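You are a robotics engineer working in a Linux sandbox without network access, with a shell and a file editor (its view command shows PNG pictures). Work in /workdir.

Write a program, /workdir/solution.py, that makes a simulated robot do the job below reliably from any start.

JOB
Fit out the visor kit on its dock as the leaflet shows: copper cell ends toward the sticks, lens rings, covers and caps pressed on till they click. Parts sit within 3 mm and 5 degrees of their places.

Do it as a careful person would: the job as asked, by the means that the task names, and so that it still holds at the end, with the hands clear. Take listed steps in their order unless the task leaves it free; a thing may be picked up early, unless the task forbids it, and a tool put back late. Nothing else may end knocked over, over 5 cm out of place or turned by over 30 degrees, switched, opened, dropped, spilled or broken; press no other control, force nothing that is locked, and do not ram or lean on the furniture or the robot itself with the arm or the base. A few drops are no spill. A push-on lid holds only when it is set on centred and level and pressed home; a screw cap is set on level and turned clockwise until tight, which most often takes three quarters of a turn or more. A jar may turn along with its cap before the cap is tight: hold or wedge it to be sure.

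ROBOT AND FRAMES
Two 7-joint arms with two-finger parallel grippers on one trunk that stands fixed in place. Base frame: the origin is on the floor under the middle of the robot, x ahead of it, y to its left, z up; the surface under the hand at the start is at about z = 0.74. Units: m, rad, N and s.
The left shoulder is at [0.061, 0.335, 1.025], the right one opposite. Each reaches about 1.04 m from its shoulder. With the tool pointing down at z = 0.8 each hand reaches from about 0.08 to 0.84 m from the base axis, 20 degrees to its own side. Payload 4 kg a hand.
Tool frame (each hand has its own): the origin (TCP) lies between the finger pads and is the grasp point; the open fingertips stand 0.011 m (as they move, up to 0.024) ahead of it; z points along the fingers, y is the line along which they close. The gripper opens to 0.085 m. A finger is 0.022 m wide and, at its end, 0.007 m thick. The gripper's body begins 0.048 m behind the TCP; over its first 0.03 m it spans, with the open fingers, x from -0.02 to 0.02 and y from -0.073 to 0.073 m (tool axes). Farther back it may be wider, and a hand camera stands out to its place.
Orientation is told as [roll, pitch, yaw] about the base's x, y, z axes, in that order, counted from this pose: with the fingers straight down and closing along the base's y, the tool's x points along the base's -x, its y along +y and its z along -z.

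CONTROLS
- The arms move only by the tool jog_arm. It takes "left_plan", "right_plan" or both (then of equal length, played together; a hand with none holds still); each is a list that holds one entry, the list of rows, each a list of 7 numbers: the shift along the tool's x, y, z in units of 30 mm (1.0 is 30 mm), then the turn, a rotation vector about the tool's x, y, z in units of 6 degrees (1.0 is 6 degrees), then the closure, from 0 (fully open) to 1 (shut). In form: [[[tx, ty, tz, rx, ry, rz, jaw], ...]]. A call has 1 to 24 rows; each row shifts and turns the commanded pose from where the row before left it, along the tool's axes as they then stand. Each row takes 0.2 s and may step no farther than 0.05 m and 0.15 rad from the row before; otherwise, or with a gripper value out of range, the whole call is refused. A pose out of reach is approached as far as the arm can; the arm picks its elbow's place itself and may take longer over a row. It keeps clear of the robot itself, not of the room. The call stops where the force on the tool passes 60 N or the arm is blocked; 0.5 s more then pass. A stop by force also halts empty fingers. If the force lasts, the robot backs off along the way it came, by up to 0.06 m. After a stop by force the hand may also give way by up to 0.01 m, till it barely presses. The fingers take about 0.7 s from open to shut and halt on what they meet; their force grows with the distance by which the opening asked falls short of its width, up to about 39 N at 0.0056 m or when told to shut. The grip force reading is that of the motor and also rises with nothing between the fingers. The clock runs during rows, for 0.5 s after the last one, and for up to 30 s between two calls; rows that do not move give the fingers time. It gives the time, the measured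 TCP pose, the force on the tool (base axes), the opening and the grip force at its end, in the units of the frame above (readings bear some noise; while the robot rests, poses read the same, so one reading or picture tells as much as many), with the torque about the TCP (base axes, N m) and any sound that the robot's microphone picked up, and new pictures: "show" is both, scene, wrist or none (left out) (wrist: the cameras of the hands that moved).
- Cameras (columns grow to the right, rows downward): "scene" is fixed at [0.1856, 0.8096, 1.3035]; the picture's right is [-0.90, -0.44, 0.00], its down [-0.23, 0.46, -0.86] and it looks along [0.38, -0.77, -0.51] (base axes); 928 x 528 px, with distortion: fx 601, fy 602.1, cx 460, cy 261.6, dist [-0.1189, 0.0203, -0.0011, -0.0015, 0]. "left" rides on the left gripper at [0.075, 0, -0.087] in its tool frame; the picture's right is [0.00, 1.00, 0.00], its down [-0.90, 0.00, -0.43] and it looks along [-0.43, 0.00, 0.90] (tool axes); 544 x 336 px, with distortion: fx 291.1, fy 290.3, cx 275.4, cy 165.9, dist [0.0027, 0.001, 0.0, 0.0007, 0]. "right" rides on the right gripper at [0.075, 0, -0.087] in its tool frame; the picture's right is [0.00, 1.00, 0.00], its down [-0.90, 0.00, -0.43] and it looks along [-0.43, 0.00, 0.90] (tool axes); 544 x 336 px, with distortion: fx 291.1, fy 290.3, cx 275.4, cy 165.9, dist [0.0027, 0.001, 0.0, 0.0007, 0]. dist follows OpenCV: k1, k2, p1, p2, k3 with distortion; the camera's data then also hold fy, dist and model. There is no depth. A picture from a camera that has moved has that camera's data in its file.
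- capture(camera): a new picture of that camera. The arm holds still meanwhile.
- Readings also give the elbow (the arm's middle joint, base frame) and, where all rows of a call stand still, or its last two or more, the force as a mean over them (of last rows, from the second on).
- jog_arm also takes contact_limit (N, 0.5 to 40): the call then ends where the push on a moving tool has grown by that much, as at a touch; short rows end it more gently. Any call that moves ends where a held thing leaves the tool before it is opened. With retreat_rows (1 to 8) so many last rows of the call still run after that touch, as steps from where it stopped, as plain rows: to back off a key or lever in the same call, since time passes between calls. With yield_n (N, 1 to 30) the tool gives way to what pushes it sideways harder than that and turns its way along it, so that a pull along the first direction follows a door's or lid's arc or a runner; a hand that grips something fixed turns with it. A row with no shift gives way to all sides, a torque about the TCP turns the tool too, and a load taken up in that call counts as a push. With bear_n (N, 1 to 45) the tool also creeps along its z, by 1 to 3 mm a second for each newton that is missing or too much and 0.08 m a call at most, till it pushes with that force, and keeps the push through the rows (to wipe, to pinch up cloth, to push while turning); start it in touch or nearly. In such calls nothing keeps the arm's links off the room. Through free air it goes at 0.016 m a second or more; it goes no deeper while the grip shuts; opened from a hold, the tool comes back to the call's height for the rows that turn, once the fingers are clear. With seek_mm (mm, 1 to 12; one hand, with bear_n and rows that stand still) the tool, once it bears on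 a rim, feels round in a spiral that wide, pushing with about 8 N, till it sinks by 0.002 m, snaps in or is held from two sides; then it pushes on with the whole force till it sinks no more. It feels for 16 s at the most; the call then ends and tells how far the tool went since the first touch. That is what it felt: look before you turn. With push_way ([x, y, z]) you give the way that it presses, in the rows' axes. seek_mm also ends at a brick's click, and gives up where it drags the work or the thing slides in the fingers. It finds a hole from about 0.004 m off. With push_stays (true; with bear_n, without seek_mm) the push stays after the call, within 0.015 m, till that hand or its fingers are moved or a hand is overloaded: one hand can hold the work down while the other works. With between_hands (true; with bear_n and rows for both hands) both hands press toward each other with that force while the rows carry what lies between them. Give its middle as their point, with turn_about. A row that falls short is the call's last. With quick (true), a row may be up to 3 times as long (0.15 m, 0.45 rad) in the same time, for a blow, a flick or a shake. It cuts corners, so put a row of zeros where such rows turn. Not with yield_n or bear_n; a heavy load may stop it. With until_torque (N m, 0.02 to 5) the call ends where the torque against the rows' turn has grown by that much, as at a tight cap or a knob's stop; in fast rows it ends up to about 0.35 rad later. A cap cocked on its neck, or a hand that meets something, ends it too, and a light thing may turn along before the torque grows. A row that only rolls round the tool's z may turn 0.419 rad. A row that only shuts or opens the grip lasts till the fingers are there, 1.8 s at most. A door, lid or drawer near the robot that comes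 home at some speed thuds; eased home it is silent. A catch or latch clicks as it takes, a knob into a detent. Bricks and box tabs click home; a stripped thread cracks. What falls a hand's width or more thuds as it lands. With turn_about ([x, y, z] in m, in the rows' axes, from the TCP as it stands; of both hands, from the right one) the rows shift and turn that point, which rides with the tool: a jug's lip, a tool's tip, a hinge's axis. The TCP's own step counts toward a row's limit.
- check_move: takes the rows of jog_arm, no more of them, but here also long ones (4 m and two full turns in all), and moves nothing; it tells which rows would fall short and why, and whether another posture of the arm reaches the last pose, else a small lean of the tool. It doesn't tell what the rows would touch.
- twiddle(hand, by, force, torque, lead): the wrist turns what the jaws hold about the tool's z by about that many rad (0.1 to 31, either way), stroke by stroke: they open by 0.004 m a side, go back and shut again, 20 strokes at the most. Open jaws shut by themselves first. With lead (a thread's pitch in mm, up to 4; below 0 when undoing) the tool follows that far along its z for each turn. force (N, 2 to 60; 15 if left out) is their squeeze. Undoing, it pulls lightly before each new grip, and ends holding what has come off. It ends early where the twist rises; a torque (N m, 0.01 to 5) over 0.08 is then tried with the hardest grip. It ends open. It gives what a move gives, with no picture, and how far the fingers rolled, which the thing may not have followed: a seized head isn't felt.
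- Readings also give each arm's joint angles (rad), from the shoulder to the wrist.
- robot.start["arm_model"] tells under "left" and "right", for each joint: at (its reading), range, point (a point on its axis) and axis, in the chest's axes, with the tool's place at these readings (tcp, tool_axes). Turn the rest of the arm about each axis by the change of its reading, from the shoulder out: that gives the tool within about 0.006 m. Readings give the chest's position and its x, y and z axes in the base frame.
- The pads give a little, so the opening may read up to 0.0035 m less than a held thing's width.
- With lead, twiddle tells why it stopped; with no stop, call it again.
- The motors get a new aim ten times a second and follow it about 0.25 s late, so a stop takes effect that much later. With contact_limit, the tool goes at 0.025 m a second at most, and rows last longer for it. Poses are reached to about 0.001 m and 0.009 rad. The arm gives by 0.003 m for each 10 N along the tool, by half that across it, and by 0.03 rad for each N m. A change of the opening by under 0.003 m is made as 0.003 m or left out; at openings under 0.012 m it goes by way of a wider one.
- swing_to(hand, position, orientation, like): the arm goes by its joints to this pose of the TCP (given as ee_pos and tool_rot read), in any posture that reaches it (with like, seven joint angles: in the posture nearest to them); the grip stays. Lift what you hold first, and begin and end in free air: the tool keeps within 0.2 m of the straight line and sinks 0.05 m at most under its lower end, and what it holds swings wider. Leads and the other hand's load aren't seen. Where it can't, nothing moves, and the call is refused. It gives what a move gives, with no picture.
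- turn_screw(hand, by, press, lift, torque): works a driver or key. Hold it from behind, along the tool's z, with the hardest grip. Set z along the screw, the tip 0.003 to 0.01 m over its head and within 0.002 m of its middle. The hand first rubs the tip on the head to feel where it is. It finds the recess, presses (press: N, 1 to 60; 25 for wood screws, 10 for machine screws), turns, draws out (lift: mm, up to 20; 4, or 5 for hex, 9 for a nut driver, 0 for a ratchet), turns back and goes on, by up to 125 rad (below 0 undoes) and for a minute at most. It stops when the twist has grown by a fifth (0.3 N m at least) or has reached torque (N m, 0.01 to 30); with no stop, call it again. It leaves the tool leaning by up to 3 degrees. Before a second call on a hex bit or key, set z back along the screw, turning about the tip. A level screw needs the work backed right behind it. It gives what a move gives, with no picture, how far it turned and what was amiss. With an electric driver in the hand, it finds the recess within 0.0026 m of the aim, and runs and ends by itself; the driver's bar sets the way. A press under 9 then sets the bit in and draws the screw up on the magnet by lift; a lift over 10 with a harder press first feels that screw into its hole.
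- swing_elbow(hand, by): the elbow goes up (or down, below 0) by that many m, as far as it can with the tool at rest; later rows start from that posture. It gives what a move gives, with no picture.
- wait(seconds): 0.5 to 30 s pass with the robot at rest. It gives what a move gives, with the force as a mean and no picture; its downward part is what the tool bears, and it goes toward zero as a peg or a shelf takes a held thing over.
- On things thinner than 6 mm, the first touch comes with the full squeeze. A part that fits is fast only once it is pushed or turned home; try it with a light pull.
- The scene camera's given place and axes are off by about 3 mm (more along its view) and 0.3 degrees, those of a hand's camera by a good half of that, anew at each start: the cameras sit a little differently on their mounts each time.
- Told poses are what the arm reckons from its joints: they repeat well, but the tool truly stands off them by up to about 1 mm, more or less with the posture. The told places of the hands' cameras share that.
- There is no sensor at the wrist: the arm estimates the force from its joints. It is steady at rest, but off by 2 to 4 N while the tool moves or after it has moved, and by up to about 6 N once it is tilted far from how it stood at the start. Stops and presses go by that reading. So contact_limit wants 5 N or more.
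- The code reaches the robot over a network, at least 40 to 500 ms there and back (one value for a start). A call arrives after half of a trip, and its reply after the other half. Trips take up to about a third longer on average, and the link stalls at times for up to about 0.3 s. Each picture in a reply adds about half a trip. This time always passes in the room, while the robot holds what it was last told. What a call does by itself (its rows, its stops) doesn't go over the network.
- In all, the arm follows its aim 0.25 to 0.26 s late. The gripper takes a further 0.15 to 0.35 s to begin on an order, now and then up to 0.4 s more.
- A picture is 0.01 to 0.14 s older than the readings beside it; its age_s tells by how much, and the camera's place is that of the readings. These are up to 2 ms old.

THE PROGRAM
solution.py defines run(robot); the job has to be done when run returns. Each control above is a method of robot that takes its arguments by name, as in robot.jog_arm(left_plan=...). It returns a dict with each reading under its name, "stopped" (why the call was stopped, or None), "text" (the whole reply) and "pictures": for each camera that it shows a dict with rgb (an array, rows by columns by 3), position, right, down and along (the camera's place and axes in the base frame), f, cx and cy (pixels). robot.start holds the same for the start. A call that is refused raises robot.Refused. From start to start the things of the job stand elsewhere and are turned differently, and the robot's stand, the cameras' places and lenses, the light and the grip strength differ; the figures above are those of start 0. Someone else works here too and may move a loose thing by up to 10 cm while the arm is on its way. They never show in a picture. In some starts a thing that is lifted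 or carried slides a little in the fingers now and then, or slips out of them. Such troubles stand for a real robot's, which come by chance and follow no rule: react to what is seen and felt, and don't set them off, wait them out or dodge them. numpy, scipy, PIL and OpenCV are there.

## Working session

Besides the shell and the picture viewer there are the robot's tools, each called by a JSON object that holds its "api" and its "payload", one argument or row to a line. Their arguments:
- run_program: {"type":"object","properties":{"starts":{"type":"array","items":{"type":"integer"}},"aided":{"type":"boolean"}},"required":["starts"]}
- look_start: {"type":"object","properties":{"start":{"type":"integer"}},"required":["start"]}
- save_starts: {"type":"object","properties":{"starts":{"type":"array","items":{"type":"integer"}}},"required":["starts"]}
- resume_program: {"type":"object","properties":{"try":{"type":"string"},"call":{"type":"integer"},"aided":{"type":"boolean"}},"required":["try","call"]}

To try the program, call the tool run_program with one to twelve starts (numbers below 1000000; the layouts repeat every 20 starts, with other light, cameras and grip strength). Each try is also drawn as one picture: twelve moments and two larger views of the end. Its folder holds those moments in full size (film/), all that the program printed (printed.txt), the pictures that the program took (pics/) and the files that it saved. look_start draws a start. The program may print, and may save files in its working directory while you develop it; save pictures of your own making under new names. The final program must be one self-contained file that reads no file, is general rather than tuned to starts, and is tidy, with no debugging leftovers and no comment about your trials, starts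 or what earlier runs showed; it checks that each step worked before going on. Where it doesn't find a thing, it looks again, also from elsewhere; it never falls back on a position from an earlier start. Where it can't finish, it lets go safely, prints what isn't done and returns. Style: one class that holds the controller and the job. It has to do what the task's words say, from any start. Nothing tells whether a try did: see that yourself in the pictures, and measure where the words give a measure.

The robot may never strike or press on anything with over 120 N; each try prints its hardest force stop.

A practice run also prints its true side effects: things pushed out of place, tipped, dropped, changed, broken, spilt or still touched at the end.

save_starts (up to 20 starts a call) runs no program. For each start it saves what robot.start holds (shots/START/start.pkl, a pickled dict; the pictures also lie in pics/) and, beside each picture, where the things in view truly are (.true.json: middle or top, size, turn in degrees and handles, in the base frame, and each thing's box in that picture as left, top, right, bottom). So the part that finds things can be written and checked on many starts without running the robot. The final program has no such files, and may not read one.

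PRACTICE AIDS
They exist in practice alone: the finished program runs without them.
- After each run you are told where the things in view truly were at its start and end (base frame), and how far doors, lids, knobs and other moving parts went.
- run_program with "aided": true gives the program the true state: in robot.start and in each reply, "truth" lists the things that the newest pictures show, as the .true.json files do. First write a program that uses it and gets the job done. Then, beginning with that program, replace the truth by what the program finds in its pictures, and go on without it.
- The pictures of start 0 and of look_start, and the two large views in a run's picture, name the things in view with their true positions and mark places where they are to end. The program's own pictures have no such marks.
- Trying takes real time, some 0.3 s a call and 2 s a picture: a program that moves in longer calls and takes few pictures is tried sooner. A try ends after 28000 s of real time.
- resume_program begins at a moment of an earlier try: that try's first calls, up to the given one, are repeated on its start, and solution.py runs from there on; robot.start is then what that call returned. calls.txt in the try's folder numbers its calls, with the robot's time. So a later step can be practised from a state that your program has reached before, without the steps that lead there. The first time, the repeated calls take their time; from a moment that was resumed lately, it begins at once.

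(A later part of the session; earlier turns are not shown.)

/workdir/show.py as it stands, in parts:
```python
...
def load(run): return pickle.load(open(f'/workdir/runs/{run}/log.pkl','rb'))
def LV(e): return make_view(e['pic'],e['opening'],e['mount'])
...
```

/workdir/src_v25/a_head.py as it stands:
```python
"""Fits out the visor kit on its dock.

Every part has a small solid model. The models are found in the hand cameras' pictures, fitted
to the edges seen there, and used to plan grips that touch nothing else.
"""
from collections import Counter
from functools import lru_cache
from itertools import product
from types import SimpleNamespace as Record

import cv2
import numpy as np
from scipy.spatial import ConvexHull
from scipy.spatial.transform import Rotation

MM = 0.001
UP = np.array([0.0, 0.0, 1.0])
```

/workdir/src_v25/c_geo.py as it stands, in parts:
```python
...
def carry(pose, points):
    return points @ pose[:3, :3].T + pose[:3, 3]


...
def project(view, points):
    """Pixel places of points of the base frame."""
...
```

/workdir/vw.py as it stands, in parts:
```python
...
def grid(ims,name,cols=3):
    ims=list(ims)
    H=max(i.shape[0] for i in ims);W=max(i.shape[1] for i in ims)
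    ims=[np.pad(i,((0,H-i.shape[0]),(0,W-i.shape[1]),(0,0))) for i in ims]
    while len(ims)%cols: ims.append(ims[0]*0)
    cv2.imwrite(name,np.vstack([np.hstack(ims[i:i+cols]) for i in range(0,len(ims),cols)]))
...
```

{"api": "run_program", "payload": {
  "starts": [210,211,212,213,214,215,216,217,218,219]
}}

```text
start 210: the program ran to its end; ended at 1107 s after 544 calls; force stops 0; side effects: none; picture: runs/025_start210/film.png
truly, at the start (base frame, m): charging dock middle [0.572, 0.022, 0.761], turned -90.0 degrees; trial visor middle [0.72, 0.118, 0.777], turned -88.0 degrees; face pad middle [0.732, -0.088, 0.762], turned -90.0 degrees; power pack middle [0.715, -0.288, 0.773], turned -20.0 degrees; control wand middle [0.565, 0.244, 0.764], turned -94.0 degrees; battery cell middle [0.558, 0.425, 0.747], turned -34.0 degrees; control wand middle [0.565, -0.2, 0.764], turned -86.0 degrees; battery cell middle [0.708, -0.226, 0.756], turned 56.0 degrees; blue lens ring middle [0.539, -0.334, 0.756], turned -2.0 degrees; cell cover middle [0.508, 0.396, 0.751], turned 121.0 degrees; stick cap middle [0.765, 0.259, 0.756], turned 175.0 degrees; red lens ring middle [0.754, 0.32, 0.756], turned 42.0 degrees; cell cover middle [0.629, -0.358, 0.752], turned 80.0 degrees; stick cap middle [0.801, -0.298, 0.749], turned -94.0 degrees; visor kit board middle [0.64, 0.022, 0.75], turned -90.0 degrees
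truly, at the end (base frame, m): charging dock middle [0.573, 0.022, 0.761], turned -90.0 degrees; trial visor middle [0.595, 0.023, 0.791], turned -90.0 degrees; face pad middle [0.595, 0.023, 0.822], turned -89.0 degrees; power pack middle [0.521, 0.022, 0.787], turned 90.0 degrees; control wand middle [0.573, 0.151, 0.778], turned -90.0 degrees; control wand middle [0.572, -0.107, 0.778], turned -90.0 degrees; blue lens ring middle [0.597, 0.055, 0.819], turned -65.0 degrees; cell cover middle [0.545, 0.151, 0.789], turned -90.0 degrees; stick cap middle [0.615, 0.151, 0.793], turned -138.0 degrees; red lens ring middle [0.597, -0.009, 0.819], turned -31.0 degrees; cell cover middle [0.544, -0.107, 0.789], turned 90.0 degrees
The kit is fitted out.
real 1415 cpu 212 wall -0.583 elbow -0.379

start 211: the program ran to its end; ended at 857 s after 511 calls; force stops 0; side effects: none; picture: runs/025_start211/film.png
truly, at the start (base frame, m): charging dock middle [0.572, 0.022, 0.761], turned -90.0 degrees; trial visor middle [0.732, 0.127, 0.777], turned -90.0 degrees; face pad middle [0.732, -0.088, 0.762], turned -90.0 degrees; power pack middle [0.746, -0.313, 0.773], turned -162.0 degrees; control wand middle [0.587, 0.241, 0.764], turned -97.0 degrees; battery cell middle [0.599, 0.32, 0.756], turned 46.0 degrees; control wand middle [0.483, -0.198, 0.764], turned 98.0 degrees; battery cell middle [0.623, -0.226, 0.756], turned -134.0 degrees; blue lens ring middle [0.718, -0.224, 0.756], turned 9.0 degrees; cell cover middle [0.486, 0.34, 0.754], turned 56.0 degrees; stick cap middle [0.734, 0.278, 0.756], turned -135.0 degrees; red lens ring middle [0.777, 0.36, 0.756], turned -113.0 degrees; cell cover middle [0.508, -0.345, 0.755],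 turned 40.0 degrees; stick cap middle [0.574, -0.347, 0.756], turned 12.0 degrees; visor kit board middle [0.64, 0.022, 0.75], turned -90.0 degrees
truly, at the end (base frame, m): charging dock middle [0.573, 0.022, 0.761], turned -90.0 degrees; trial visor middle [0.596, 0.021, 0.791], turned -90.0 degrees; face pad middle [0.596, 0.021, 0.822], turned -90.0 degrees; power pack middle [0.521, 0.022, 0.787], turned -90.0 degrees; control wand middle [0.574, 0.153, 0.778], turned -90.0 degrees; control wand middle [0.574, -0.109, 0.778], turned -90.0 degrees; blue lens ring middle [0.598, 0.053, 0.819], turned 89.0 degrees; cell cover middle [0.546, -0.109, 0.789], turned -90.0 degrees; stick cap middle [0.616, 0.152, 0.793], turned -88.0 degrees; red lens ring middle [0.598, -0.011, 0.819], turned 104.0 degrees; cell cover middle [0.546, 0.153, 0.789], turned 90.0 degrees
The kit is fitted out.
real 1187 cpu 120 wall -0.582 elbow -0.3611

start 212: the program ran to its end; ended at 806 s after 489 calls; force stops 0; side effects: none; picture: runs/025_start212/film.png
truly, at the start (base frame, m): charging dock middle [0.487, -0.055, 0.759], turned 175.0 degrees; trial visor middle [0.687, 0.128, 0.777], turned -11.0 degrees; face pad middle [0.732, -0.088, 0.762], turned -90.0 degrees; power pack middle [0.785, -0.268, 0.773], turned -55.0 degrees; control wand middle [0.511, 0.153, 0.764], turned -137.0 degrees; battery cell middle [0.614, 0.37, 0.756], turned 83.0 degrees; control wand middle [0.565, -0.2, 0.764], turned -86.0 degrees; battery cell middle [0.62, -0.303, 0.761], turned 90.0 degrees; blue lens ring middle [0.688, -0.253, 0.756], turned -178.0 degrees; cell cover middle [0.482, 0.332, 0.752], turned 0.0 degrees; stick cap middle [0.717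, 0.253, 0.756], turned 81.0 degrees; red lens ring middle [0.796, 0.314, 0.754], turned 100.0 degrees; cell cover middle [0.498, -0.349, 0.753], turned -4.0 degrees; stick cap middle [0.752, -0.343, 0.756], turned 117.0 degrees; visor kit board middle [0.64, 0.022, 0.75], turned -90.0 degrees
truly, at the end (base frame, m): charging dock middle [0.487, -0.055, 0.759], turned 175.0 degrees; trial visor middle [0.484, -0.076, 0.789], turned 175.0 degrees; face pad middle [0.483, -0.076, 0.82], turned 175.0 degrees; power pack middle [0.491, -0.002, 0.785], turned -5.0 degrees; control wand middle [0.358, -0.043, 0.771], turned 175.0 degrees; control wand middle [0.616, -0.067, 0.782], turned 175.0 degrees; blue lens ring middle [0.514, -0.081, 0.818], turned 99.0 degrees; cell cover middle [0.618, -0.039, 0.793], turned 175.0 degrees; stick cap middle [0.612, -0.108, 0.796], turned 29.0 degrees; red lens ring middle [0.451, -0.075, 0.815], turned -50.0 degrees; cell cover middle [0.36, -0.015, 0.781], turned -5.0 degrees; stick cap middle [0.354, -0.085, 0.785], turned 82.0 degrees
The kit is fitted out.
real 1123 cpu 134 wall -0.583 elbow -0.4132

start 213: the program ran to its end; ended at 720 s after 474 calls; force stops 0; side effects: none; picture: runs/025_start213/film.png
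truly, at the start (base frame, m): charging dock middle [0.628, -0.013, 0.761], turned -89.0 degrees; trial visor middle [0.787, 0.094, 0.777], turned -89.0 degrees; face pad middle [0.789, -0.121, 0.762], turned -89.0 degrees; power pack middle [0.534, -0.373, 0.764], turned 92.0 degrees; control wand middle [0.543, 0.207, 0.765], turned 104.0 degrees; battery cell middle [0.756, 0.306, 0.756], turned 68.0 degrees; control wand middle [0.623, -0.235, 0.764], turned -85.0 degrees; battery cell middle [0.603, -0.3, 0.756], turned -131.0 degrees; blue lens ring middle [0.744, -0.261, 0.756], turned -89.0 degrees; cell cover middle [0.544, 0.301, 0.755], turned -137.0 degrees; stick cap middle [0.718, 0.22, 0.756], turned 179.0 degrees; red lens ring middle [0.823, 0.305, 0.756], turned -86.0 degrees; cell cover middle [0.624, -0.378, 0.755], turned 9.0 degrees; stick cap middle [0.829, -0.255, 0.756], turned -73.0 degrees; visor kit board middle [0.696, -0.012, 0.75], turned -89.0 degrees
truly, at the end (base frame, m): charging dock middle [0.629, -0.013, 0.761], turned -89.0 degrees; trial visor middle [0.651, -0.013, 0.791], turned -89.0 degrees; face pad middle [0.651, -0.013, 0.822], turned -89.0 degrees; power pack middle [0.577, -0.013, 0.787], turned 91.0 degrees; control wand middle [0.627, 0.116, 0.778], turned -90.0 degrees; blue lens ring middle [0.653, 0.019, 0.819], turned 8.0 degrees; cell cover middle [0.599, 0.116, 0.789], turned -89.0 degrees; stick cap middle [0.669, 0.117, 0.793], turned -119.0 degrees; red lens ring middle [0.654, -0.045, 0.819], turned 165.0 degrees
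The kit is fitted out.
real 1071 cpu 143 wall -0.617 elbow -0.3751

start 214: the program ran to its end; ended at 838 s after 472 calls; force stops 0; side effects: none; picture: runs/025_start214/film.png
truly, at the start (base frame, m): charging dock middle [0.502, 0.069, 0.76], turned -128.0 degrees; trial visor middle [0.732, 0.127, 0.777], turned -90.0 degrees; face pad middle [0.732, -0.088, 0.762], turned -90.0 degrees; power pack middle [0.693, -0.3, 0.773], turned -145.0 degrees; control wand middle [0.581, 0.309, 0.764], turned -106.0 degrees; battery cell middle [0.588, 0.38, 0.756], turned 100.0 degrees; control wand middle [0.565, -0.2, 0.764], turned -86.0 degrees; battery cell middle [0.786, -0.296, 0.756], turned -178.0 degrees; blue lens ring middle [0.685, -0.228, 0.756], turned -90.0 degrees; cell cover middle [0.675, 0.398, 0.753], turned 107.0 degrees; stick cap middle [0.499, 0.388, 0.756], turned -103.0 degrees; red lens ring middle [0.763, 0.294, 0.756], turned -83.0 degrees; cell cover middle [0.548, -0.337, 0.755], turned -115.0 degrees; stick cap middle [0.539, -0.252, 0.756], turned 130.0 degrees; visor kit board middle [0.64, 0.022, 0.75], turned -90.0 degrees
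truly, at the end (base frame, m): charging dock middle [0.503, 0.07, 0.76], turned -127.0 degrees; trial visor middle [0.519, 0.057, 0.791], turned -127.0 degrees; face pad middle [0.518, 0.057, 0.821], turned -127.0 degrees; power pack middle [0.46, 0.101, 0.784], turned -127.0 degrees; control wand middle [0.58, 0.173, 0.78], turned -127.0 degrees; control wand middle [0.422, -0.034, 0.773], turned -128.0 degrees; blue lens ring middle [0.539, 0.081, 0.819], turned -139.0 degrees; cell cover middle [0.557, 0.19, 0.79], turned 53.0 degrees; stick cap middle [0.613, 0.147, 0.797], turned -40.0 degrees; red lens ring middle [0.5, 0.03, 0.817], turned 119.0 degrees; cell cover middle [0.4, -0.016, 0.783], turned -127.0 degrees; stick cap middle [0.455, -0.059, 0.79], turned 47.0 degrees
The kit is fitted out.
real 1181 cpu 166 wall -0.585 elbow -0.363

start 215: the program ran to its end; ended at 874 s after 499 calls; force stops 0; side effects: none; picture: runs/025_start215/film.png
truly, at the start (base frame, m): charging dock middle [0.493, -0.037, 0.759], turned 83.0 degrees; trial visor middle [0.732, 0.077, 0.777], turned -90.0 degrees; face pad middle [0.732, -0.138, 0.762], turned -90.0 degrees; power pack middle [0.768, -0.261, 0.773], turned -11.0 degrees; control wand middle [0.565, 0.194, 0.764], turned -94.0 degrees; battery cell middle [0.699, 0.347, 0.755], turned -2.0 degrees; control wand middle [0.503, -0.267, 0.764], turned -89.0 degrees; battery cell middle [0.622, -0.421, 0.747], turned -100.0 degrees; blue lens ring middle [0.685, -0.278, 0.756], turned -90.0 degrees; cell cover middle [0.531, 0.34, 0.755], turned 161.0 degrees; stick cap middle [0.777, 0.299, 0.756], turned -72.0 degrees; red lens ring middle [0.686, 0.23, 0.756], turned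 -118.0 degrees; cell cover middle [0.519, -0.337, 0.755], turned -57.0 degrees; stick cap middle [0.781, -0.379, 0.756], turned 25.0 degrees; visor kit board middle [0.64, -0.028, 0.75], turned -90.0 degrees; visor kit leaflet middle [0.915, -0.028, 0.873], turned -90.0 degrees
truly, at the end (base frame, m): charging dock middle [0.495, -0.038, 0.759], turned 83.0 degrees; trial visor middle [0.472, -0.036, 0.789], turned 83.0 degrees; face pad middle [0.47, -0.036, 0.819], turned 83.0 degrees; control wand middle [0.478, -0.168, 0.776], turned 83.0 degrees; control wand middle [0.51, 0.092, 0.777], turned 83.0 degrees; blue lens ring middle [0.465, -0.068, 0.816], turned -131.0 degrees; cell cover middle [0.505, -0.171, 0.788], turned 83.0 degrees; stick cap middle [0.467, 0.097, 0.79], turned 147.0 degrees; red lens ring middle [0.472, -0.004, 0.816], turned -38.0 degrees; cell cover middle [0.537, 0.089, 0.789], turned -97.0 degrees; stick cap middle [0.435, -0.163, 0.788], turned 152.0 degrees
The kit is fitted out.
real 1209 cpu 138 wall -0.633 elbow -0.3609

start 216: the program ran to its end; ended at 986 s after 586 calls; force stops 0; side effects: none; picture: runs/025_start216/film.png
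truly, at the start (base frame, m): charging dock middle [0.572, -0.078, 0.761], turned -90.0 degrees; trial visor middle [0.732, 0.027, 0.777], turned -90.0 degrees; face pad middle [0.732, -0.188, 0.762], turned -90.0 degrees; power pack middle [0.653, -0.465, 0.77], turned 49.0 degrees; control wand middle [0.484, 0.258, 0.764], turned -101.0 degrees; battery cell middle [0.583, 0.261, 0.756], turned 26.0 degrees; control wand middle [0.565, -0.3, 0.764], turned -86.0 degrees; battery cell middle [0.579, -0.387, 0.756], turned -81.0 degrees; blue lens ring middle [0.795, -0.383, 0.754], turned -18.0 degrees; cell cover middle [0.741, 0.178, 0.755], turned -74.0 degrees; stick cap middle [0.595, 0.16, 0.756], turned 153.0 degrees; red lens ring middle [0.751, 0.274, 0.756], turned 143.0 degrees; cell cover middle [0.502, -0.375, 0.755], turned 44.0 degrees; stick cap middle [0.584, -0.475, 0.747], turned -15.0 degrees; visor kit board middle [0.64, -0.078, 0.75], turned -90.0 degrees
truly, at the end (base frame, m): charging dock middle [0.574, -0.078, 0.761], turned -90.0 degrees; control wand middle [0.574, -0.208, 0.778], turned -90.0 degrees; control wand middle [0.574, 0.053, 0.778], turned -90.0 degrees; cell cover middle [0.546, -0.208, 0.789], turned -90.0 degrees; cell cover middle [0.546, 0.053, 0.789], turned 90.0 degrees
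Trying again: the cell slipped out of the fingers.
The kit is fitted out.
real 1306 cpu 180 wall -0.683 elbow -0.429

start 217: the program ran to its end; ended at 759 s after 515 calls; force stops 0; side effects: none; picture: runs/025_start217/film.png
truly, at the start (base frame, m): charging dock middle [0.569, 0.093, 0.761], turned -91.0 degrees; trial visor middle [0.73, 0.196, 0.777], turned -91.0 degrees; face pad middle [0.728, -0.019, 0.762], turned -91.0 degrees; power pack middle [0.709, -0.218, 0.773], turned -21.0 degrees; control wand middle [0.564, 0.315, 0.764], turned -95.0 degrees; battery cell middle [0.798, 0.378, 0.754], turned 87.0 degrees; control wand middle [0.62, -0.156, 0.764], turned -163.0 degrees; battery cell middle [0.607, -0.278, 0.756], turned 157.0 degrees; blue lens ring middle [0.765, -0.284, 0.754], turned 92.0 degrees; cell cover middle [0.556, 0.433, 0.755], turned 171.0 degrees; stick cap middle [0.786, 0.333, 0.756], turned -90.0 degrees; red lens ring middle [0.705, 0.36, 0.756], turned 15.0 degrees; cell cover middle [0.533, -0.141, 0.755], turned 133.0 degrees; stick cap middle [0.699, -0.155, 0.756], turned 95.0 degrees; visor kit board middle [0.637, 0.092, 0.75], turned -91.0 degrees
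truly, at the end (base frame, m): charging dock middle [0.571, 0.093, 0.761], turned -91.0 degrees; trial visor middle [0.593, 0.093, 0.791], turned -91.0 degrees; face pad middle [0.593, 0.094, 0.822], turned -91.0 degrees; power pack middle [0.518, 0.093, 0.787], turned -91.0 degrees; control wand middle [0.571, 0.222, 0.778], turned -91.0 degrees; control wand middle [0.569, -0.037, 0.778], turned -91.0 degrees; blue lens ring middle [0.596, 0.125, 0.819], turned -94.0 degrees; cell cover middle [0.543, 0.222, 0.789], turned 89.0 degrees; red lens ring middle [0.595, 0.061, 0.819], turned -45.0 degrees; cell cover middle [0.541, -0.037, 0.789], turned 90.0 degrees; stick cap middle [0.613, 0.222, 0.793], turned 94.0 degrees; visor kit board middle [0.638, 0.092, 0.75], turned -91.0 degrees
The kit is fitted out.
real 1049 cpu 116 wall -0.513 elbow -0.397

start 218: the program ran to its end; ended at 927 s after 539 calls; force stops 0; side effects: none; picture: runs/025_start218/film.png
truly, at the start (base frame, m): charging dock middle [0.572, 0.122, 0.761], turned -90.0 degrees; trial visor middle [0.732, 0.227, 0.777], turned -90.0 degrees; face pad middle [0.732, 0.012, 0.762], turned -90.0 degrees; power pack middle [0.612, -0.247, 0.773], turned 21.0 degrees; control wand middle [0.539, 0.373, 0.764], turned -118.0 degrees; battery cell middle [0.648, 0.48, 0.756], turned 57.0 degrees; control wand middle [0.565, -0.1, 0.764], turned -86.0 degrees; battery cell middle [0.682, -0.178, 0.756], turned 34.0 degrees; blue lens ring middle [0.782, -0.16, 0.756], turned 143.0 degrees; cell cover middle [0.552, 0.501, 0.753], turned -119.0 degrees; stick cap middle [0.735, 0.349, 0.756], turned -119.0 degrees; red lens ring middle [0.775, 0.437, 0.756],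 turned 104.0 degrees; cell cover middle [0.482, -0.218, 0.752], turned 7.0 degrees; stick cap middle [0.75, -0.26, 0.749], turned -180.0 degrees; visor kit board middle [0.64, 0.122, 0.75], turned -90.0 degrees
truly, at the end (base frame, m): charging dock middle [0.573, 0.122, 0.761], turned -90.0 degrees; trial visor middle [0.595, 0.122, 0.791], turned -90.0 degrees; face pad middle [0.594, 0.122, 0.822], turned -90.0 degrees; power pack middle [0.52, 0.122, 0.787], turned 90.0 degrees; control wand middle [0.572, 0.253, 0.778], turned -90.0 degrees; control wand middle [0.573, -0.007, 0.778], turned -90.0 degrees; blue lens ring middle [0.597, 0.154, 0.819], turned -159.0 degrees; cell cover middle [0.545, -0.007, 0.789], turned -90.0 degrees; stick cap middle [0.614, 0.253, 0.793], turned -180.0 degrees; red lens ring middle [0.597, 0.09, 0.819], turned 165.0 degrees; cell cover middle [0.544, 0.253, 0.789], turned 89.0 degrees; visor kit board middle [0.641, 0.122, 0.75], turned -90.0 degrees
The kit is fitted out.
real 1229 cpu 188 wall -0.483 elbow -0.362

start 219: the program ran to its end; ended at 916 s after 493 calls; force stops 0; side effects: none; picture: runs/025_start219/film.png
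truly, at the start (base frame, m): charging dock middle [0.54, -0.004, 0.759], turned -163.0 degrees; trial visor middle [0.782, 0.127, 0.777], turned -90.0 degrees; face pad middle [0.782, -0.088, 0.762], turned -90.0 degrees; power pack middle [0.764, -0.345, 0.773], turned 44.0 degrees; control wand middle [0.608, 0.201, 0.764], turned -109.0 degrees; battery cell middle [0.544, 0.291, 0.756], turned -26.0 degrees; control wand middle [0.615, -0.2, 0.764], turned -86.0 degrees; battery cell middle [0.542, -0.322, 0.756], turned 52.0 degrees; blue lens ring middle [0.735, -0.228, 0.756], turned -90.0 degrees; cell cover middle [0.75, 0.278, 0.755], turned 169.0 degrees; stick cap middle [0.64, 0.297, 0.756], turned 8.0 degrees; red lens ring middle [0.845, 0.325, 0.754], turned -62.0 degrees; cell cover middle [0.615, -0.357, 0.751], turned -92.0 degrees; stick cap middle [0.831, -0.315, 0.756], turned -148.0 degrees; visor kit board middle [0.69, 0.022, 0.75], turned -90.0 degrees
truly, at the end (base frame, m): charging dock middle [0.54, -0.004, 0.759], turned -164.0 degrees; trial visor middle [0.544, -0.025, 0.79], turned -164.0 degrees; face pad middle [0.543, -0.025, 0.82], turned -163.0 degrees; power pack middle [0.524, 0.047, 0.785], turned -163.0 degrees; control wand middle [0.663, 0.033, 0.782], turned -164.0 degrees; control wand middle [0.414, -0.041, 0.771], turned -164.0 degrees; blue lens ring middle [0.574, -0.018, 0.818], turned 169.0 degrees; cell cover middle [0.405, -0.014, 0.781], turned 16.0 degrees; stick cap middle [0.425, -0.081, 0.786], turned 5.0 degrees; red lens ring middle [0.513, -0.036, 0.816], turned 145.0 degrees; cell cover middle [0.654, 0.06, 0.792], turned 16.0 degrees
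The kit is fitted out.
real 1216 cpu 132 wall -0.582 elbow -0.3619
```

```bash
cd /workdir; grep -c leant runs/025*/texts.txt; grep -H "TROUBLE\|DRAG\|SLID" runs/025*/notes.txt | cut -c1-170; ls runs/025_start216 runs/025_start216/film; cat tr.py
```

```text
runs/025_start210/texts.txt:0
runs/025_start211/texts.txt:0
runs/025_start212/texts.txt:0
runs/025_start213/texts.txt:0
runs/025_start214/texts.txt:0
runs/025_start215/texts.txt:0
runs/025_start216/texts.txt:0
runs/025_start217/texts.txt:0
runs/025_start218/texts.txt:0
runs/025_start219/texts.txt:0
runs/025_start212/notes.txt:383 hold [ 0.14  0.02 -1.74] [-0.02  2.08 -0.1 ] 0.81 SLID 0 0 0.92
runs/025_start216/notes.txt:492 TROUBLE the cell slipped out of the fingers 
runs/025_start219/notes.txt:388 hold [-0.56  0.12  4.2 ] [-0.98 -2.79  0.32] 0.55 SLID 0 0 0.82
runs/025_start219/notes.txt:645 hold [ 0.65 -0.4   1.05] [-0.4  -9.93 -0.16] 0.52 SLID 0 0 0.69
runs/025_start216:
calls.txt
film
film.png
log.pkl
notes.txt
pics
printed.txt
solution.py
texts.txt

runs/025_start216/film:
00_0s.png
01_41s.png
02_91s.png
03_132s.png
04_185s.png
05_258s.png
06_320s.png
07_441s.png
08_609s.png
09_792s.png
10_880s.png
11_986s.png
"""tr.py RUNPREFIX [n]: the lines before each TROUBLE, with the truth of the last look and the next one"""
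import sys,glob,pickle,numpy as np,re
W={'visor':'trial visor','pad':'face pad','wand':'control wand','cell':'battery cell','cover':'cell cover','cap':'stick cap','red ring':'red lens ring','blue ring':'blue lens ring','pack':'power pack'}
N=int(sys.argv[2]) if len(sys.argv)>2 else 3
for d in sorted(g for p in sys.argv[1].split(',') for g in glob.glob(f'runs/{p}*')):
    L=[l.rstrip() for l in open(d+'/notes.txt') if not re.match(r'\d+ +(refine|cand|peak|FOUND|ELBOW)',l)];G=None
    for i,l in enumerate(L):
        if 'TROUBLE' not in l: continue
        print('--',d[5:],l[:110])
        for x in L[max(0,i-N):i]: print('    ',re.sub(r' +',' ',x)[:125])
        G=G or pickle.load(open(d+'/log.pkl','rb'));t=int(l.split()[0]);k=[w for w in W if w in l]
        if k and G[0]['truth']:
            e=[e for e in G if e['t']<=t+.6][-1];p=e['pic']['position']
            T=sorted([u for u in e['truth'] if u['name']==W[k[0]]],key=lambda u:np.linalg.norm(np.subtract(u['centre'],p)))[:1]
            if T:
                a=[u for e in G if t+.6<e['t']<t+45 for u in e['truth'] if u['name']==W[k[0]]];a=sorted(a,key=lambda u:np.linalg.norm(np.subtract(u['centre'],T[0]['centre'])))[:1]
                print('     truth',*[(u['centre'],u['yaw'],u['tilt']) for u in T+a])
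```

```bash
cd /workdir && for d in runs/025*; do echo -n "$d snaps: "; grep -ci "heard" $d/texts.txt; done; grep -i "heard" runs/025_start216/texts.txt | head -3; python3 -c "
from PIL import Image
im=Image.open('runs/025_start216/film.png');print(im.size);print(Image.open('runs/025_start216/film/11_986s.png').size)"; cat show.py | head -40
```

```text
runs/025_start210 snaps: 6
runs/025_start211 snaps: 6
runs/025_start212 snaps: 6
runs/025_start213 snaps: 6
runs/025_start214 snaps: 6
runs/025_start215 snaps: 6
runs/025_start216 snaps: 6
runs/025_start217 snaps: 6
runs/025_start218 snaps: 6
runs/025_start219 snaps: 6
heard: snap
heard: snap
heard: snap
(1280, 1000)
(640, 400)
from lib import *
def load(run): return pickle.load(open(f'/workdir/runs/{run}/log.pkl','rb'))
def LV(e): return make_view(e['pic'],e['opening'],e['mount'])
def sheet(run,ts,cols=3,g=0.75,zoom=1):
    L=load(run);ims=[]
    for t in ts:
        e=min(L,key=lambda e:abs(e['t']-t));im=(255*(e['pic']['rgb'][:,:,::-1]/255.)**g).astype(np.uint8)
        if zoom>1:
            w,h=544//zoom,336//zoom;im=cv2.resize(im[190-h//2:190+h//2,275-w//2:275+w//2],(544,336),interpolation=cv2.INTER_CUBIC)
        ims.append(cv2.putText(np.ascontiguousarray(im),'%.0f %s #%d'%(e['t'],e['hand'],e['n']),(5,18),0,0.6,(0,255,255),2))
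    grid(ims,'/workdir/v/a.png',cols)
if __name__=='__main__': sheet(sys.argv[1],[float(x) for x in sys.argv[2:]],zoom=int(os.environ.get('Z',1)))
```

View /workdir/runs/025_start216/film.png

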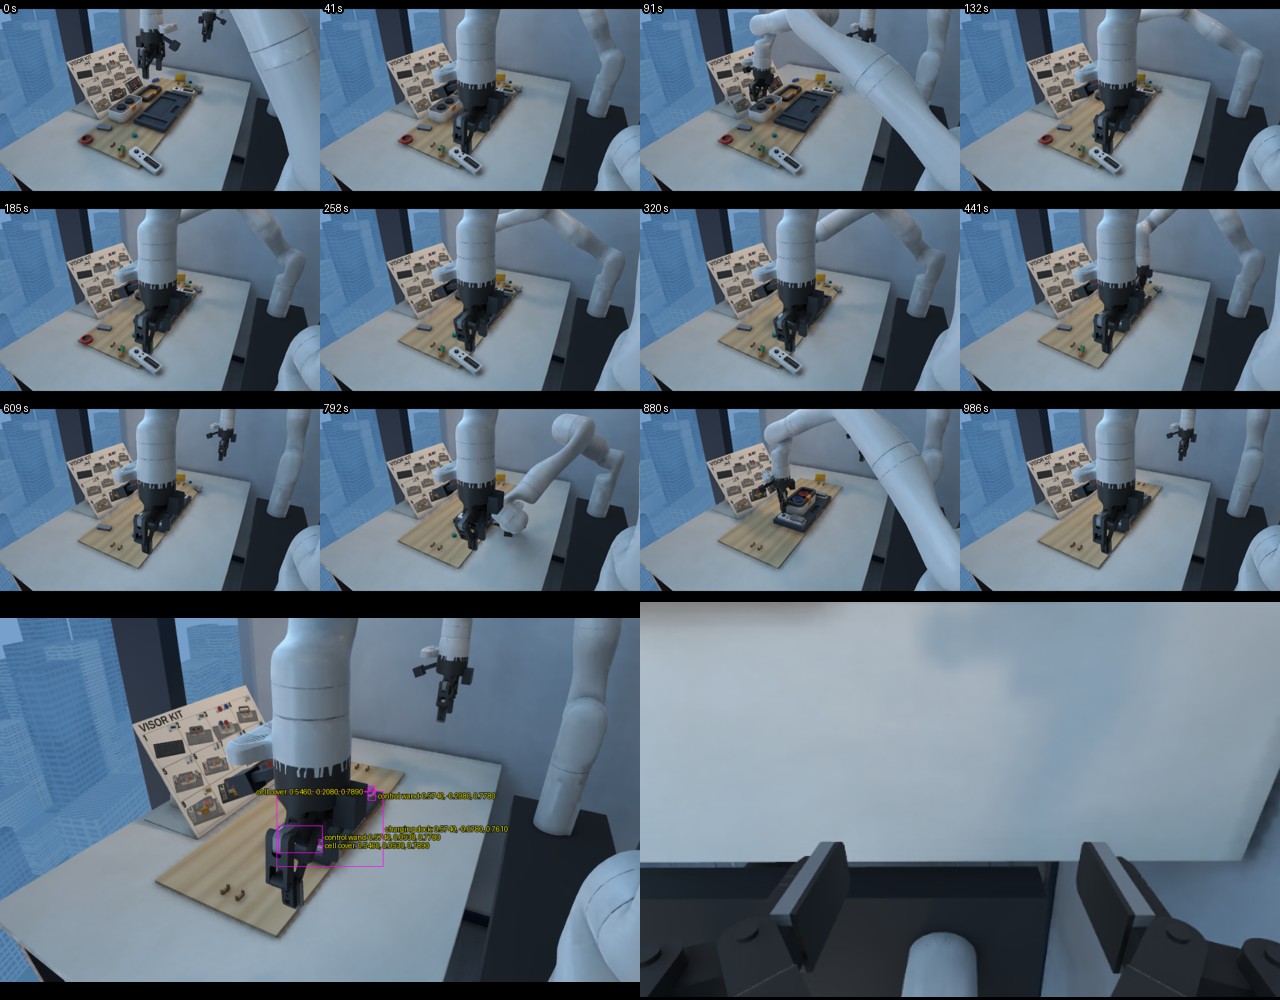

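```bash
cd /workdir && cat > fin.py <<'EOF'
"""fin.py RUNPREFIX: best picture of the finished kit of each debug run -> v/a.png"""
from show import *
ims=[]
for d in sorted(glob.glob(f'runs/{sys.argv[1]}*')):
    L=load(d[5:]);dock=dict(L[-1]['things'])['dock'];P=carry(dock,np.array([(x,y,.03) for x in(-.165,.165) for y in(-.078,.078)]))
    def sc(e):
        p=project(LV(e),P);return np.abs((p-(272,120))/(272,168)).max()
    e=min(L[-8:],key=sc);p=project(LV(e),P);c=p.mean(0);h=max(np.ptp(p[:,0]),np.ptp(p[:,1])*1.33)*.56
    M=np.array([[200/h,0,200-c[0]*200/h],[0,200/h,150-c[1]*200/h]])
    im=cv2.warpAffine((255*(e['pic']['rgb'][:,:,::-1]/255.)**.75).astype(np.uint8),M,(400,300),flags=cv2.INTER_CUBIC)
    ims.append(cv2.putText(im,d[14:],(5,18),0,.6,(0,255,255),2))
grid(ims,'v/a.png',4)
EOF
python3 fin.py 025; grep -H "seated" runs/025_start21[356]/notes.txt | cut -c14-130
```

```text
t213/notes.txt:116 seated visor [ 1.05 -0.78  0.5 ] 0.19 0.88 0.87 False
t213/notes.txt:253 seated pad [ 0.22 -0.11 -0.64] 0.49 0.58 0.57 False
t213/notes.txt:286 seated wand [ 0.06 -0.84 -1.7 ] 0.33 0.85 0.73 False
t213/notes.txt:332 seated wand [ 0.25 -1.48  0.05] 1.47 0.79 0.8 False
t213/notes.txt:392 seated cell 0.59
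t213/notes.txt:459 seated cell 0.84
t213/notes.txt:660 seated pack [-0.21  0.25  0.45] 0.27 0.88 0.84 False
t215/notes.txt:135 seated visor [ 0.3  -0.28  0.33] 0.3 0.8 0.79 False
t215/notes.txt:236 seated red ring [-0.1   0.35  1.15] 0.69 0.99 0.97 False
t215/notes.txt:312 seated pad [-0.02  0.29  0.53] 0.46 0.57 0.55 False
t215/notes.txt:361 seated wand [0.06 0.38 1.25] 0.72 0.82 0.8 False
t215/notes.txt:416 seated wand [-0.2  -0.25 -0.58] 0.38 0.88 0.85 False
t215/notes.txt:482 seated cell 0.8
t215/notes.txt:549 seated cell 0.76
t215/notes.txt:807 seated pack [0.98 0.59 0.77] 1.55 0.89 0.94 False
t216/notes.txt:120 seated visor [-0.39 -0.15  0.31] 0.24 0.85 0.84 False
t216/notes.txt:175 seated blue ring [-0.11  0.19 -0.28] 2.35 0.92 0.87 False
t216/notes.txt:287 seated pad [-0.06 -0.52 -0.17] 0.18 0.81 0.83 False
t216/notes.txt:327 seated wand [ 0.2   0.64 -1.22] 1.18 0.8 0.8 False
t216/notes.txt:412 seated wand [-0.24 -0.63 -1.13] 2.13 0.86 0.78 False
t216/notes.txt:472 seated cell 0.73
t216/notes.txt:605 seated cell 0.75
t216/notes.txt:941 seated pack [-0.36 -1.21  0.01] 3.21 0.83 0.81 False
```

View /workdir/v/a.png

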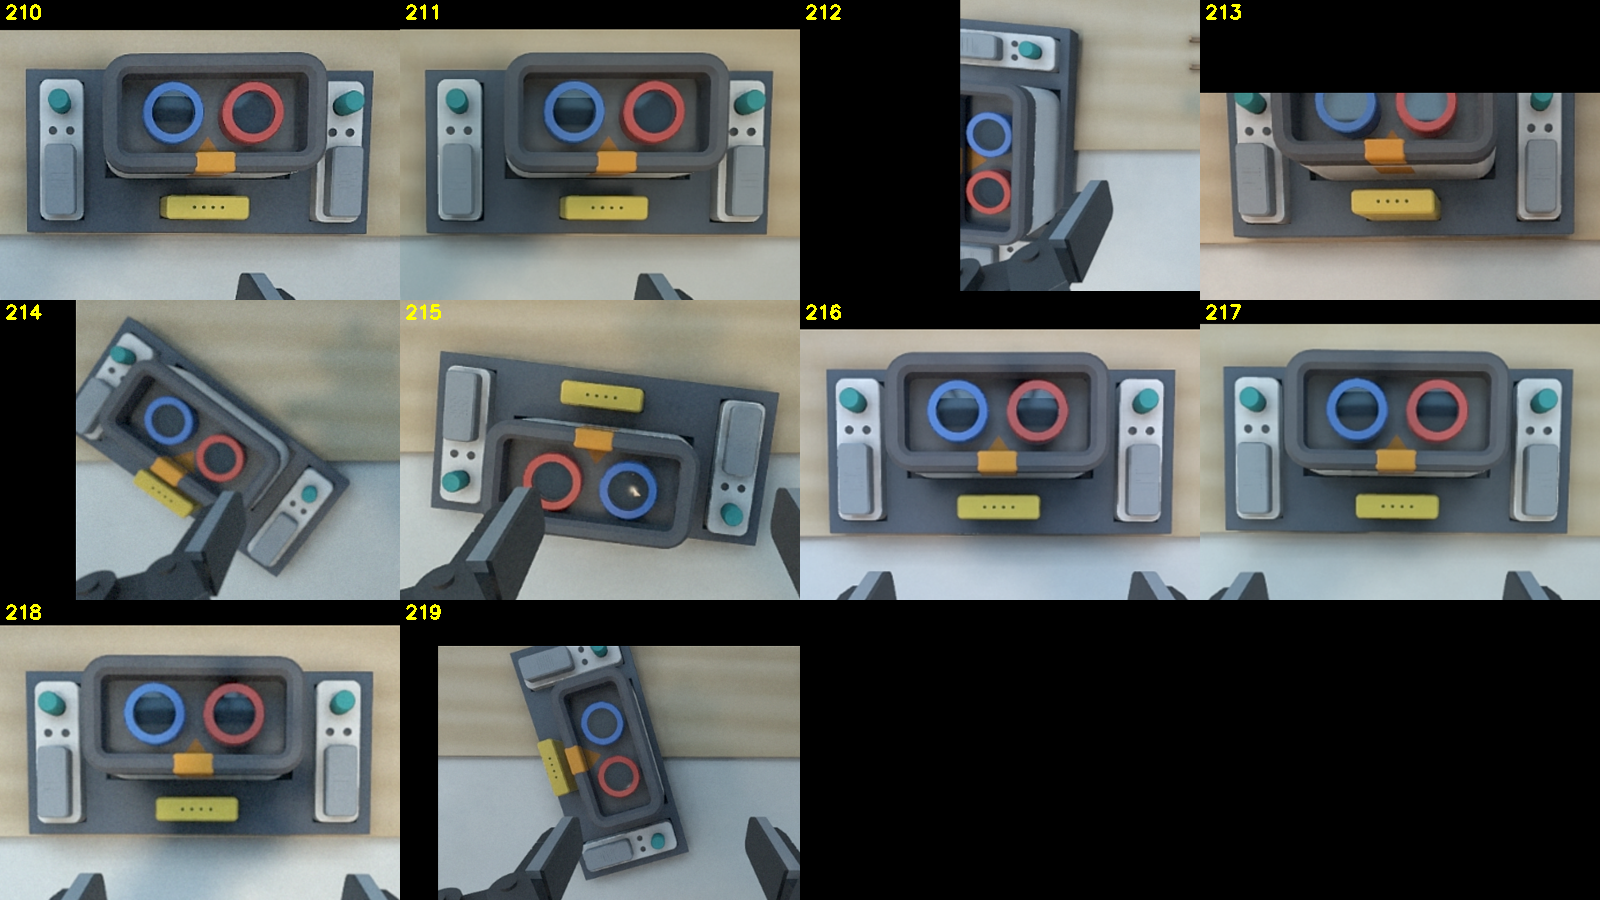

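```bash
cd /workdir; cat build.py; python3 build.py final && awk 'length>120{print FILENAME":"FNR": "length": "$0}' solution.py; python3 - <<'EOF'
import ast,re,collections
s=open('/workdir/solution.py').read();t=ast.parse(s)
names=[n.name for n in ast.walk(t) if isinstance(n,ast.FunctionDef)]+[x.id for n in t.body if isinstance(n,ast.Assign) for tg in n.targets for x in ast.walk(tg) if isinstance(x,ast.Name)]
for n in names:
    if len(re.findall(r'\b'+n+r'\b',s))<2: print('unused',n)
for f in ast.walk(t):
    if isinstance(f,ast.FunctionDef):
        st={x.id for x in ast.walk(f) if isinstance(x,ast.Name) and isinstance(x.ctx,ast.Store)}|{a.arg for a in f.args.args}
        ld={x.id for x in ast.walk(f) if isinstance(x,ast.Name) and isinstance(x.ctx,ast.Load)}
        u=st-ld-{'_','self'}
        if u: print(f.name,u)
        if 'self' in st and 'self' not in ld: print('no self',f.name)
print(len(s.split('\n')))
EOF
```

```text
import sys,glob,re
mode=sys.argv[1]
s=''.join(open(f).read() for f in sorted(glob.glob('/workdir/src/[a-f]_*.py')))
if mode=='final':
    s=''.join(l for l in s.splitlines(True) if '#DEV' not in l)
else:
    if mode=='aided': s+=open('/workdir/src/z_aided.py').read()
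    s+=open('/workdir/src/z_debug.py').read()
    for f in sys.argv[2:]: s+=open(f).read()
open('/workdir/solution.py','w').write(s);compile(s,'solution.py','exec');print(len(s.splitlines()),'lines')
1808 lines
solution.py:677: 128:         cv2.fillConvexPoly(mask, cv2.convexHull(project(view, carry(thing.pose, thing.model.edges[:, :3])).astype(np.int32)), 0)
solution.py:708: 128:     return [(colour, look.points[look.colours == colour], weight / sum(weights.values())) for colour, weight in weights.items()]
solution.py:712: 134:     return np.stack(np.meshgrid(np.arange(0.2, 1.05, step), np.arange(-0.72, 0.72, step), TABLE_TOP, indexing="ij"), axis=-1)[:, :, 0]
solution.py:744: 126:         contrast += (np.clip(sample(warmth, inside) - sample(warmth, outside), -0.1, 0.1) * sample(shown, inside)).sum(axis=1)
solution.py:800: 122:         found = [likeness(sample(view.shades, project(view, seen)[None])[0], colour) for view, seen in shown if len(seen)]
solution.py:1047: 129:         return [other for other in self.surroundings(thing) if other is self.board or thing.handled and other.name != thing.name]
solution.py:1226: 130:                    key=lambda pose: (arm_angles(hand, pose, 0.04) is not None, round(min(self.headroom(hand, [pose]), 0.016), 3)))
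solution.py:1257: 126:         pose, share = self.fit_together([host, *clicked_on], views, (4, 3, 2, 1.5), [(0, 0), *product((-1.6, 1.6), repeat=2)])
solution.py:1267: 121:         near = [Record(**{**vars(view), "pose": self.mount[hold.hand], "tool": np.eye(4), "load": []}) for view in views]
solution.py:1306: 128:         strain = max(abs(angles[0][6]) - 2.3, 0) + 2 * max(0.5 - angles[1][3], 0) + 4 * max(-HANDS[hand] * tool[1, 3] - 0.15, 0)
solution.py:1308: 143:         return 1.5 * lean + 0.2 * lean * np.sign(-tool[2, 0]) + strain + max(5 * MM - side_room, 0) / (2.5 * MM) + max(1.5 * MM - room, 0) / MM
solution.py:1326: 123:         grips = [(dislike + 0.4 * part.troubles * chance.random(), grip, width) for dislike, grip, width in grips_on(part)]
solution.py:1404: 121:                     goal = frame(spot - UP * (points @ axes[2]).min(), turn(UP * yaw) @ axes) @ frame(-part.model.middle)
solution.py:1461: 131:         for hand, angle, pitch in product(HANDS, range(90, 450, 30 if part.kind in ("ring", "cap") else 180), (0, 8, -8, 16, -16)):
solution.py:1467: 134:             options.append((cost + self.effort(hand, shifted(tool, UP * 4 * MM), opening, self.room + self.things(part)), hand, tool))
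solution.py:1618: 125:         views = self.view_from(hand, self.lookout(hand, seat.host.pose @ local @ inverse(self.hold.pose), seat.depth + 0.03))
unused __init__
no self crossing
no self rest_pose
find_board {'share'}
no self seat_goals
1809
```

```bash
cd /workdir && grep -h "FOUND board" runs/02[345]*/notes.txt | awk '{print $4}' | sort -n | awk '{a[NR]=$1} END{print a[1],a[2],a[3],a[int(NR/2)],a[NR],NR}'; cat x4.py; head -c 300 src/b_models.py | head -3; head -3 src/c_geo.py; head -3 src/d_parts.py; tail -3 src/a_head.py; ls src
```

```text
0.32 0.43 0.43 0.61 0.78 185
# dev only: loses parts at random points of a carry, to exercise the recovery
_follow=VisorKit.follow;_pick=VisorKit.pick_up
_rng=np.random.default_rng();_P={'visor':0.3,'pad':0.4,'wand':0.5,'pack':0.6}
def _pick2(self,part,plan):
    self.doom=None
    _pick(self,part,plan)
    if not getattr(part,'fell',0):
        part.fell=1
        if _rng.random()<_P.get(part.kind,0.6): self.doom=int(_rng.integers(3,18))
def _follow2(self,hand,poses,**o):
    if self.hold and getattr(self,'doom',None) is not None and not o:
        if self.doom<len(poses):
            k=self.doom;self.doom=None
            if k: _follow(self,hand,poses[:k])
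            self.note('LOSE',self.hold.part.name,middle_of(self.hold.part,self.tool[hand]@self.hold.pose)/MM)
            j=self.jaws[hand];self.jaws[hand]=min(self.hold.width+0.012,WIDE_OPEN)
            _follow(self,hand,poses[k:k+4] if _rng.random()<0.3 else [self.tool[hand]]);self.set_jaws(hand,j)
        else: self.doom-=len(poses)
    return _follow(self,hand,poses,**o)
VisorKit.pick_up=_pick2;VisorKit.follow=_follow2
def run(robot):
    t0=time.time();k=VisorKit(_Spy(robot));p=builtins.print
    globals()['print']=lambda *a,**o: None if not o and str(a[0]).startswith('Trying') else p(*a,**o)
    try: k.run()
    except Exception: print(traceback.format_exc()[-150:]);print(traceback.format_exc(),file=_out,flush=True)
    pickle.dump(_log,open('log.pkl','wb'));print('real',round(time.time()-t0))
TABLE_TOP = 0.74
LEAFLET_WIDTH, LEAFLET_LEAN = 0.42, 0.47
WIDE_OPEN = 0.0853


def unit(v):


def new_thing(name, pose=None):

MM = 0.001
UP = np.array([0.0, 0.0, 1.0])
a_head.py
b_models.py
c_geo.py
d_parts.py
e_find.py
f_job.py
r_state.py
z_aided.py
z_debug.py
```

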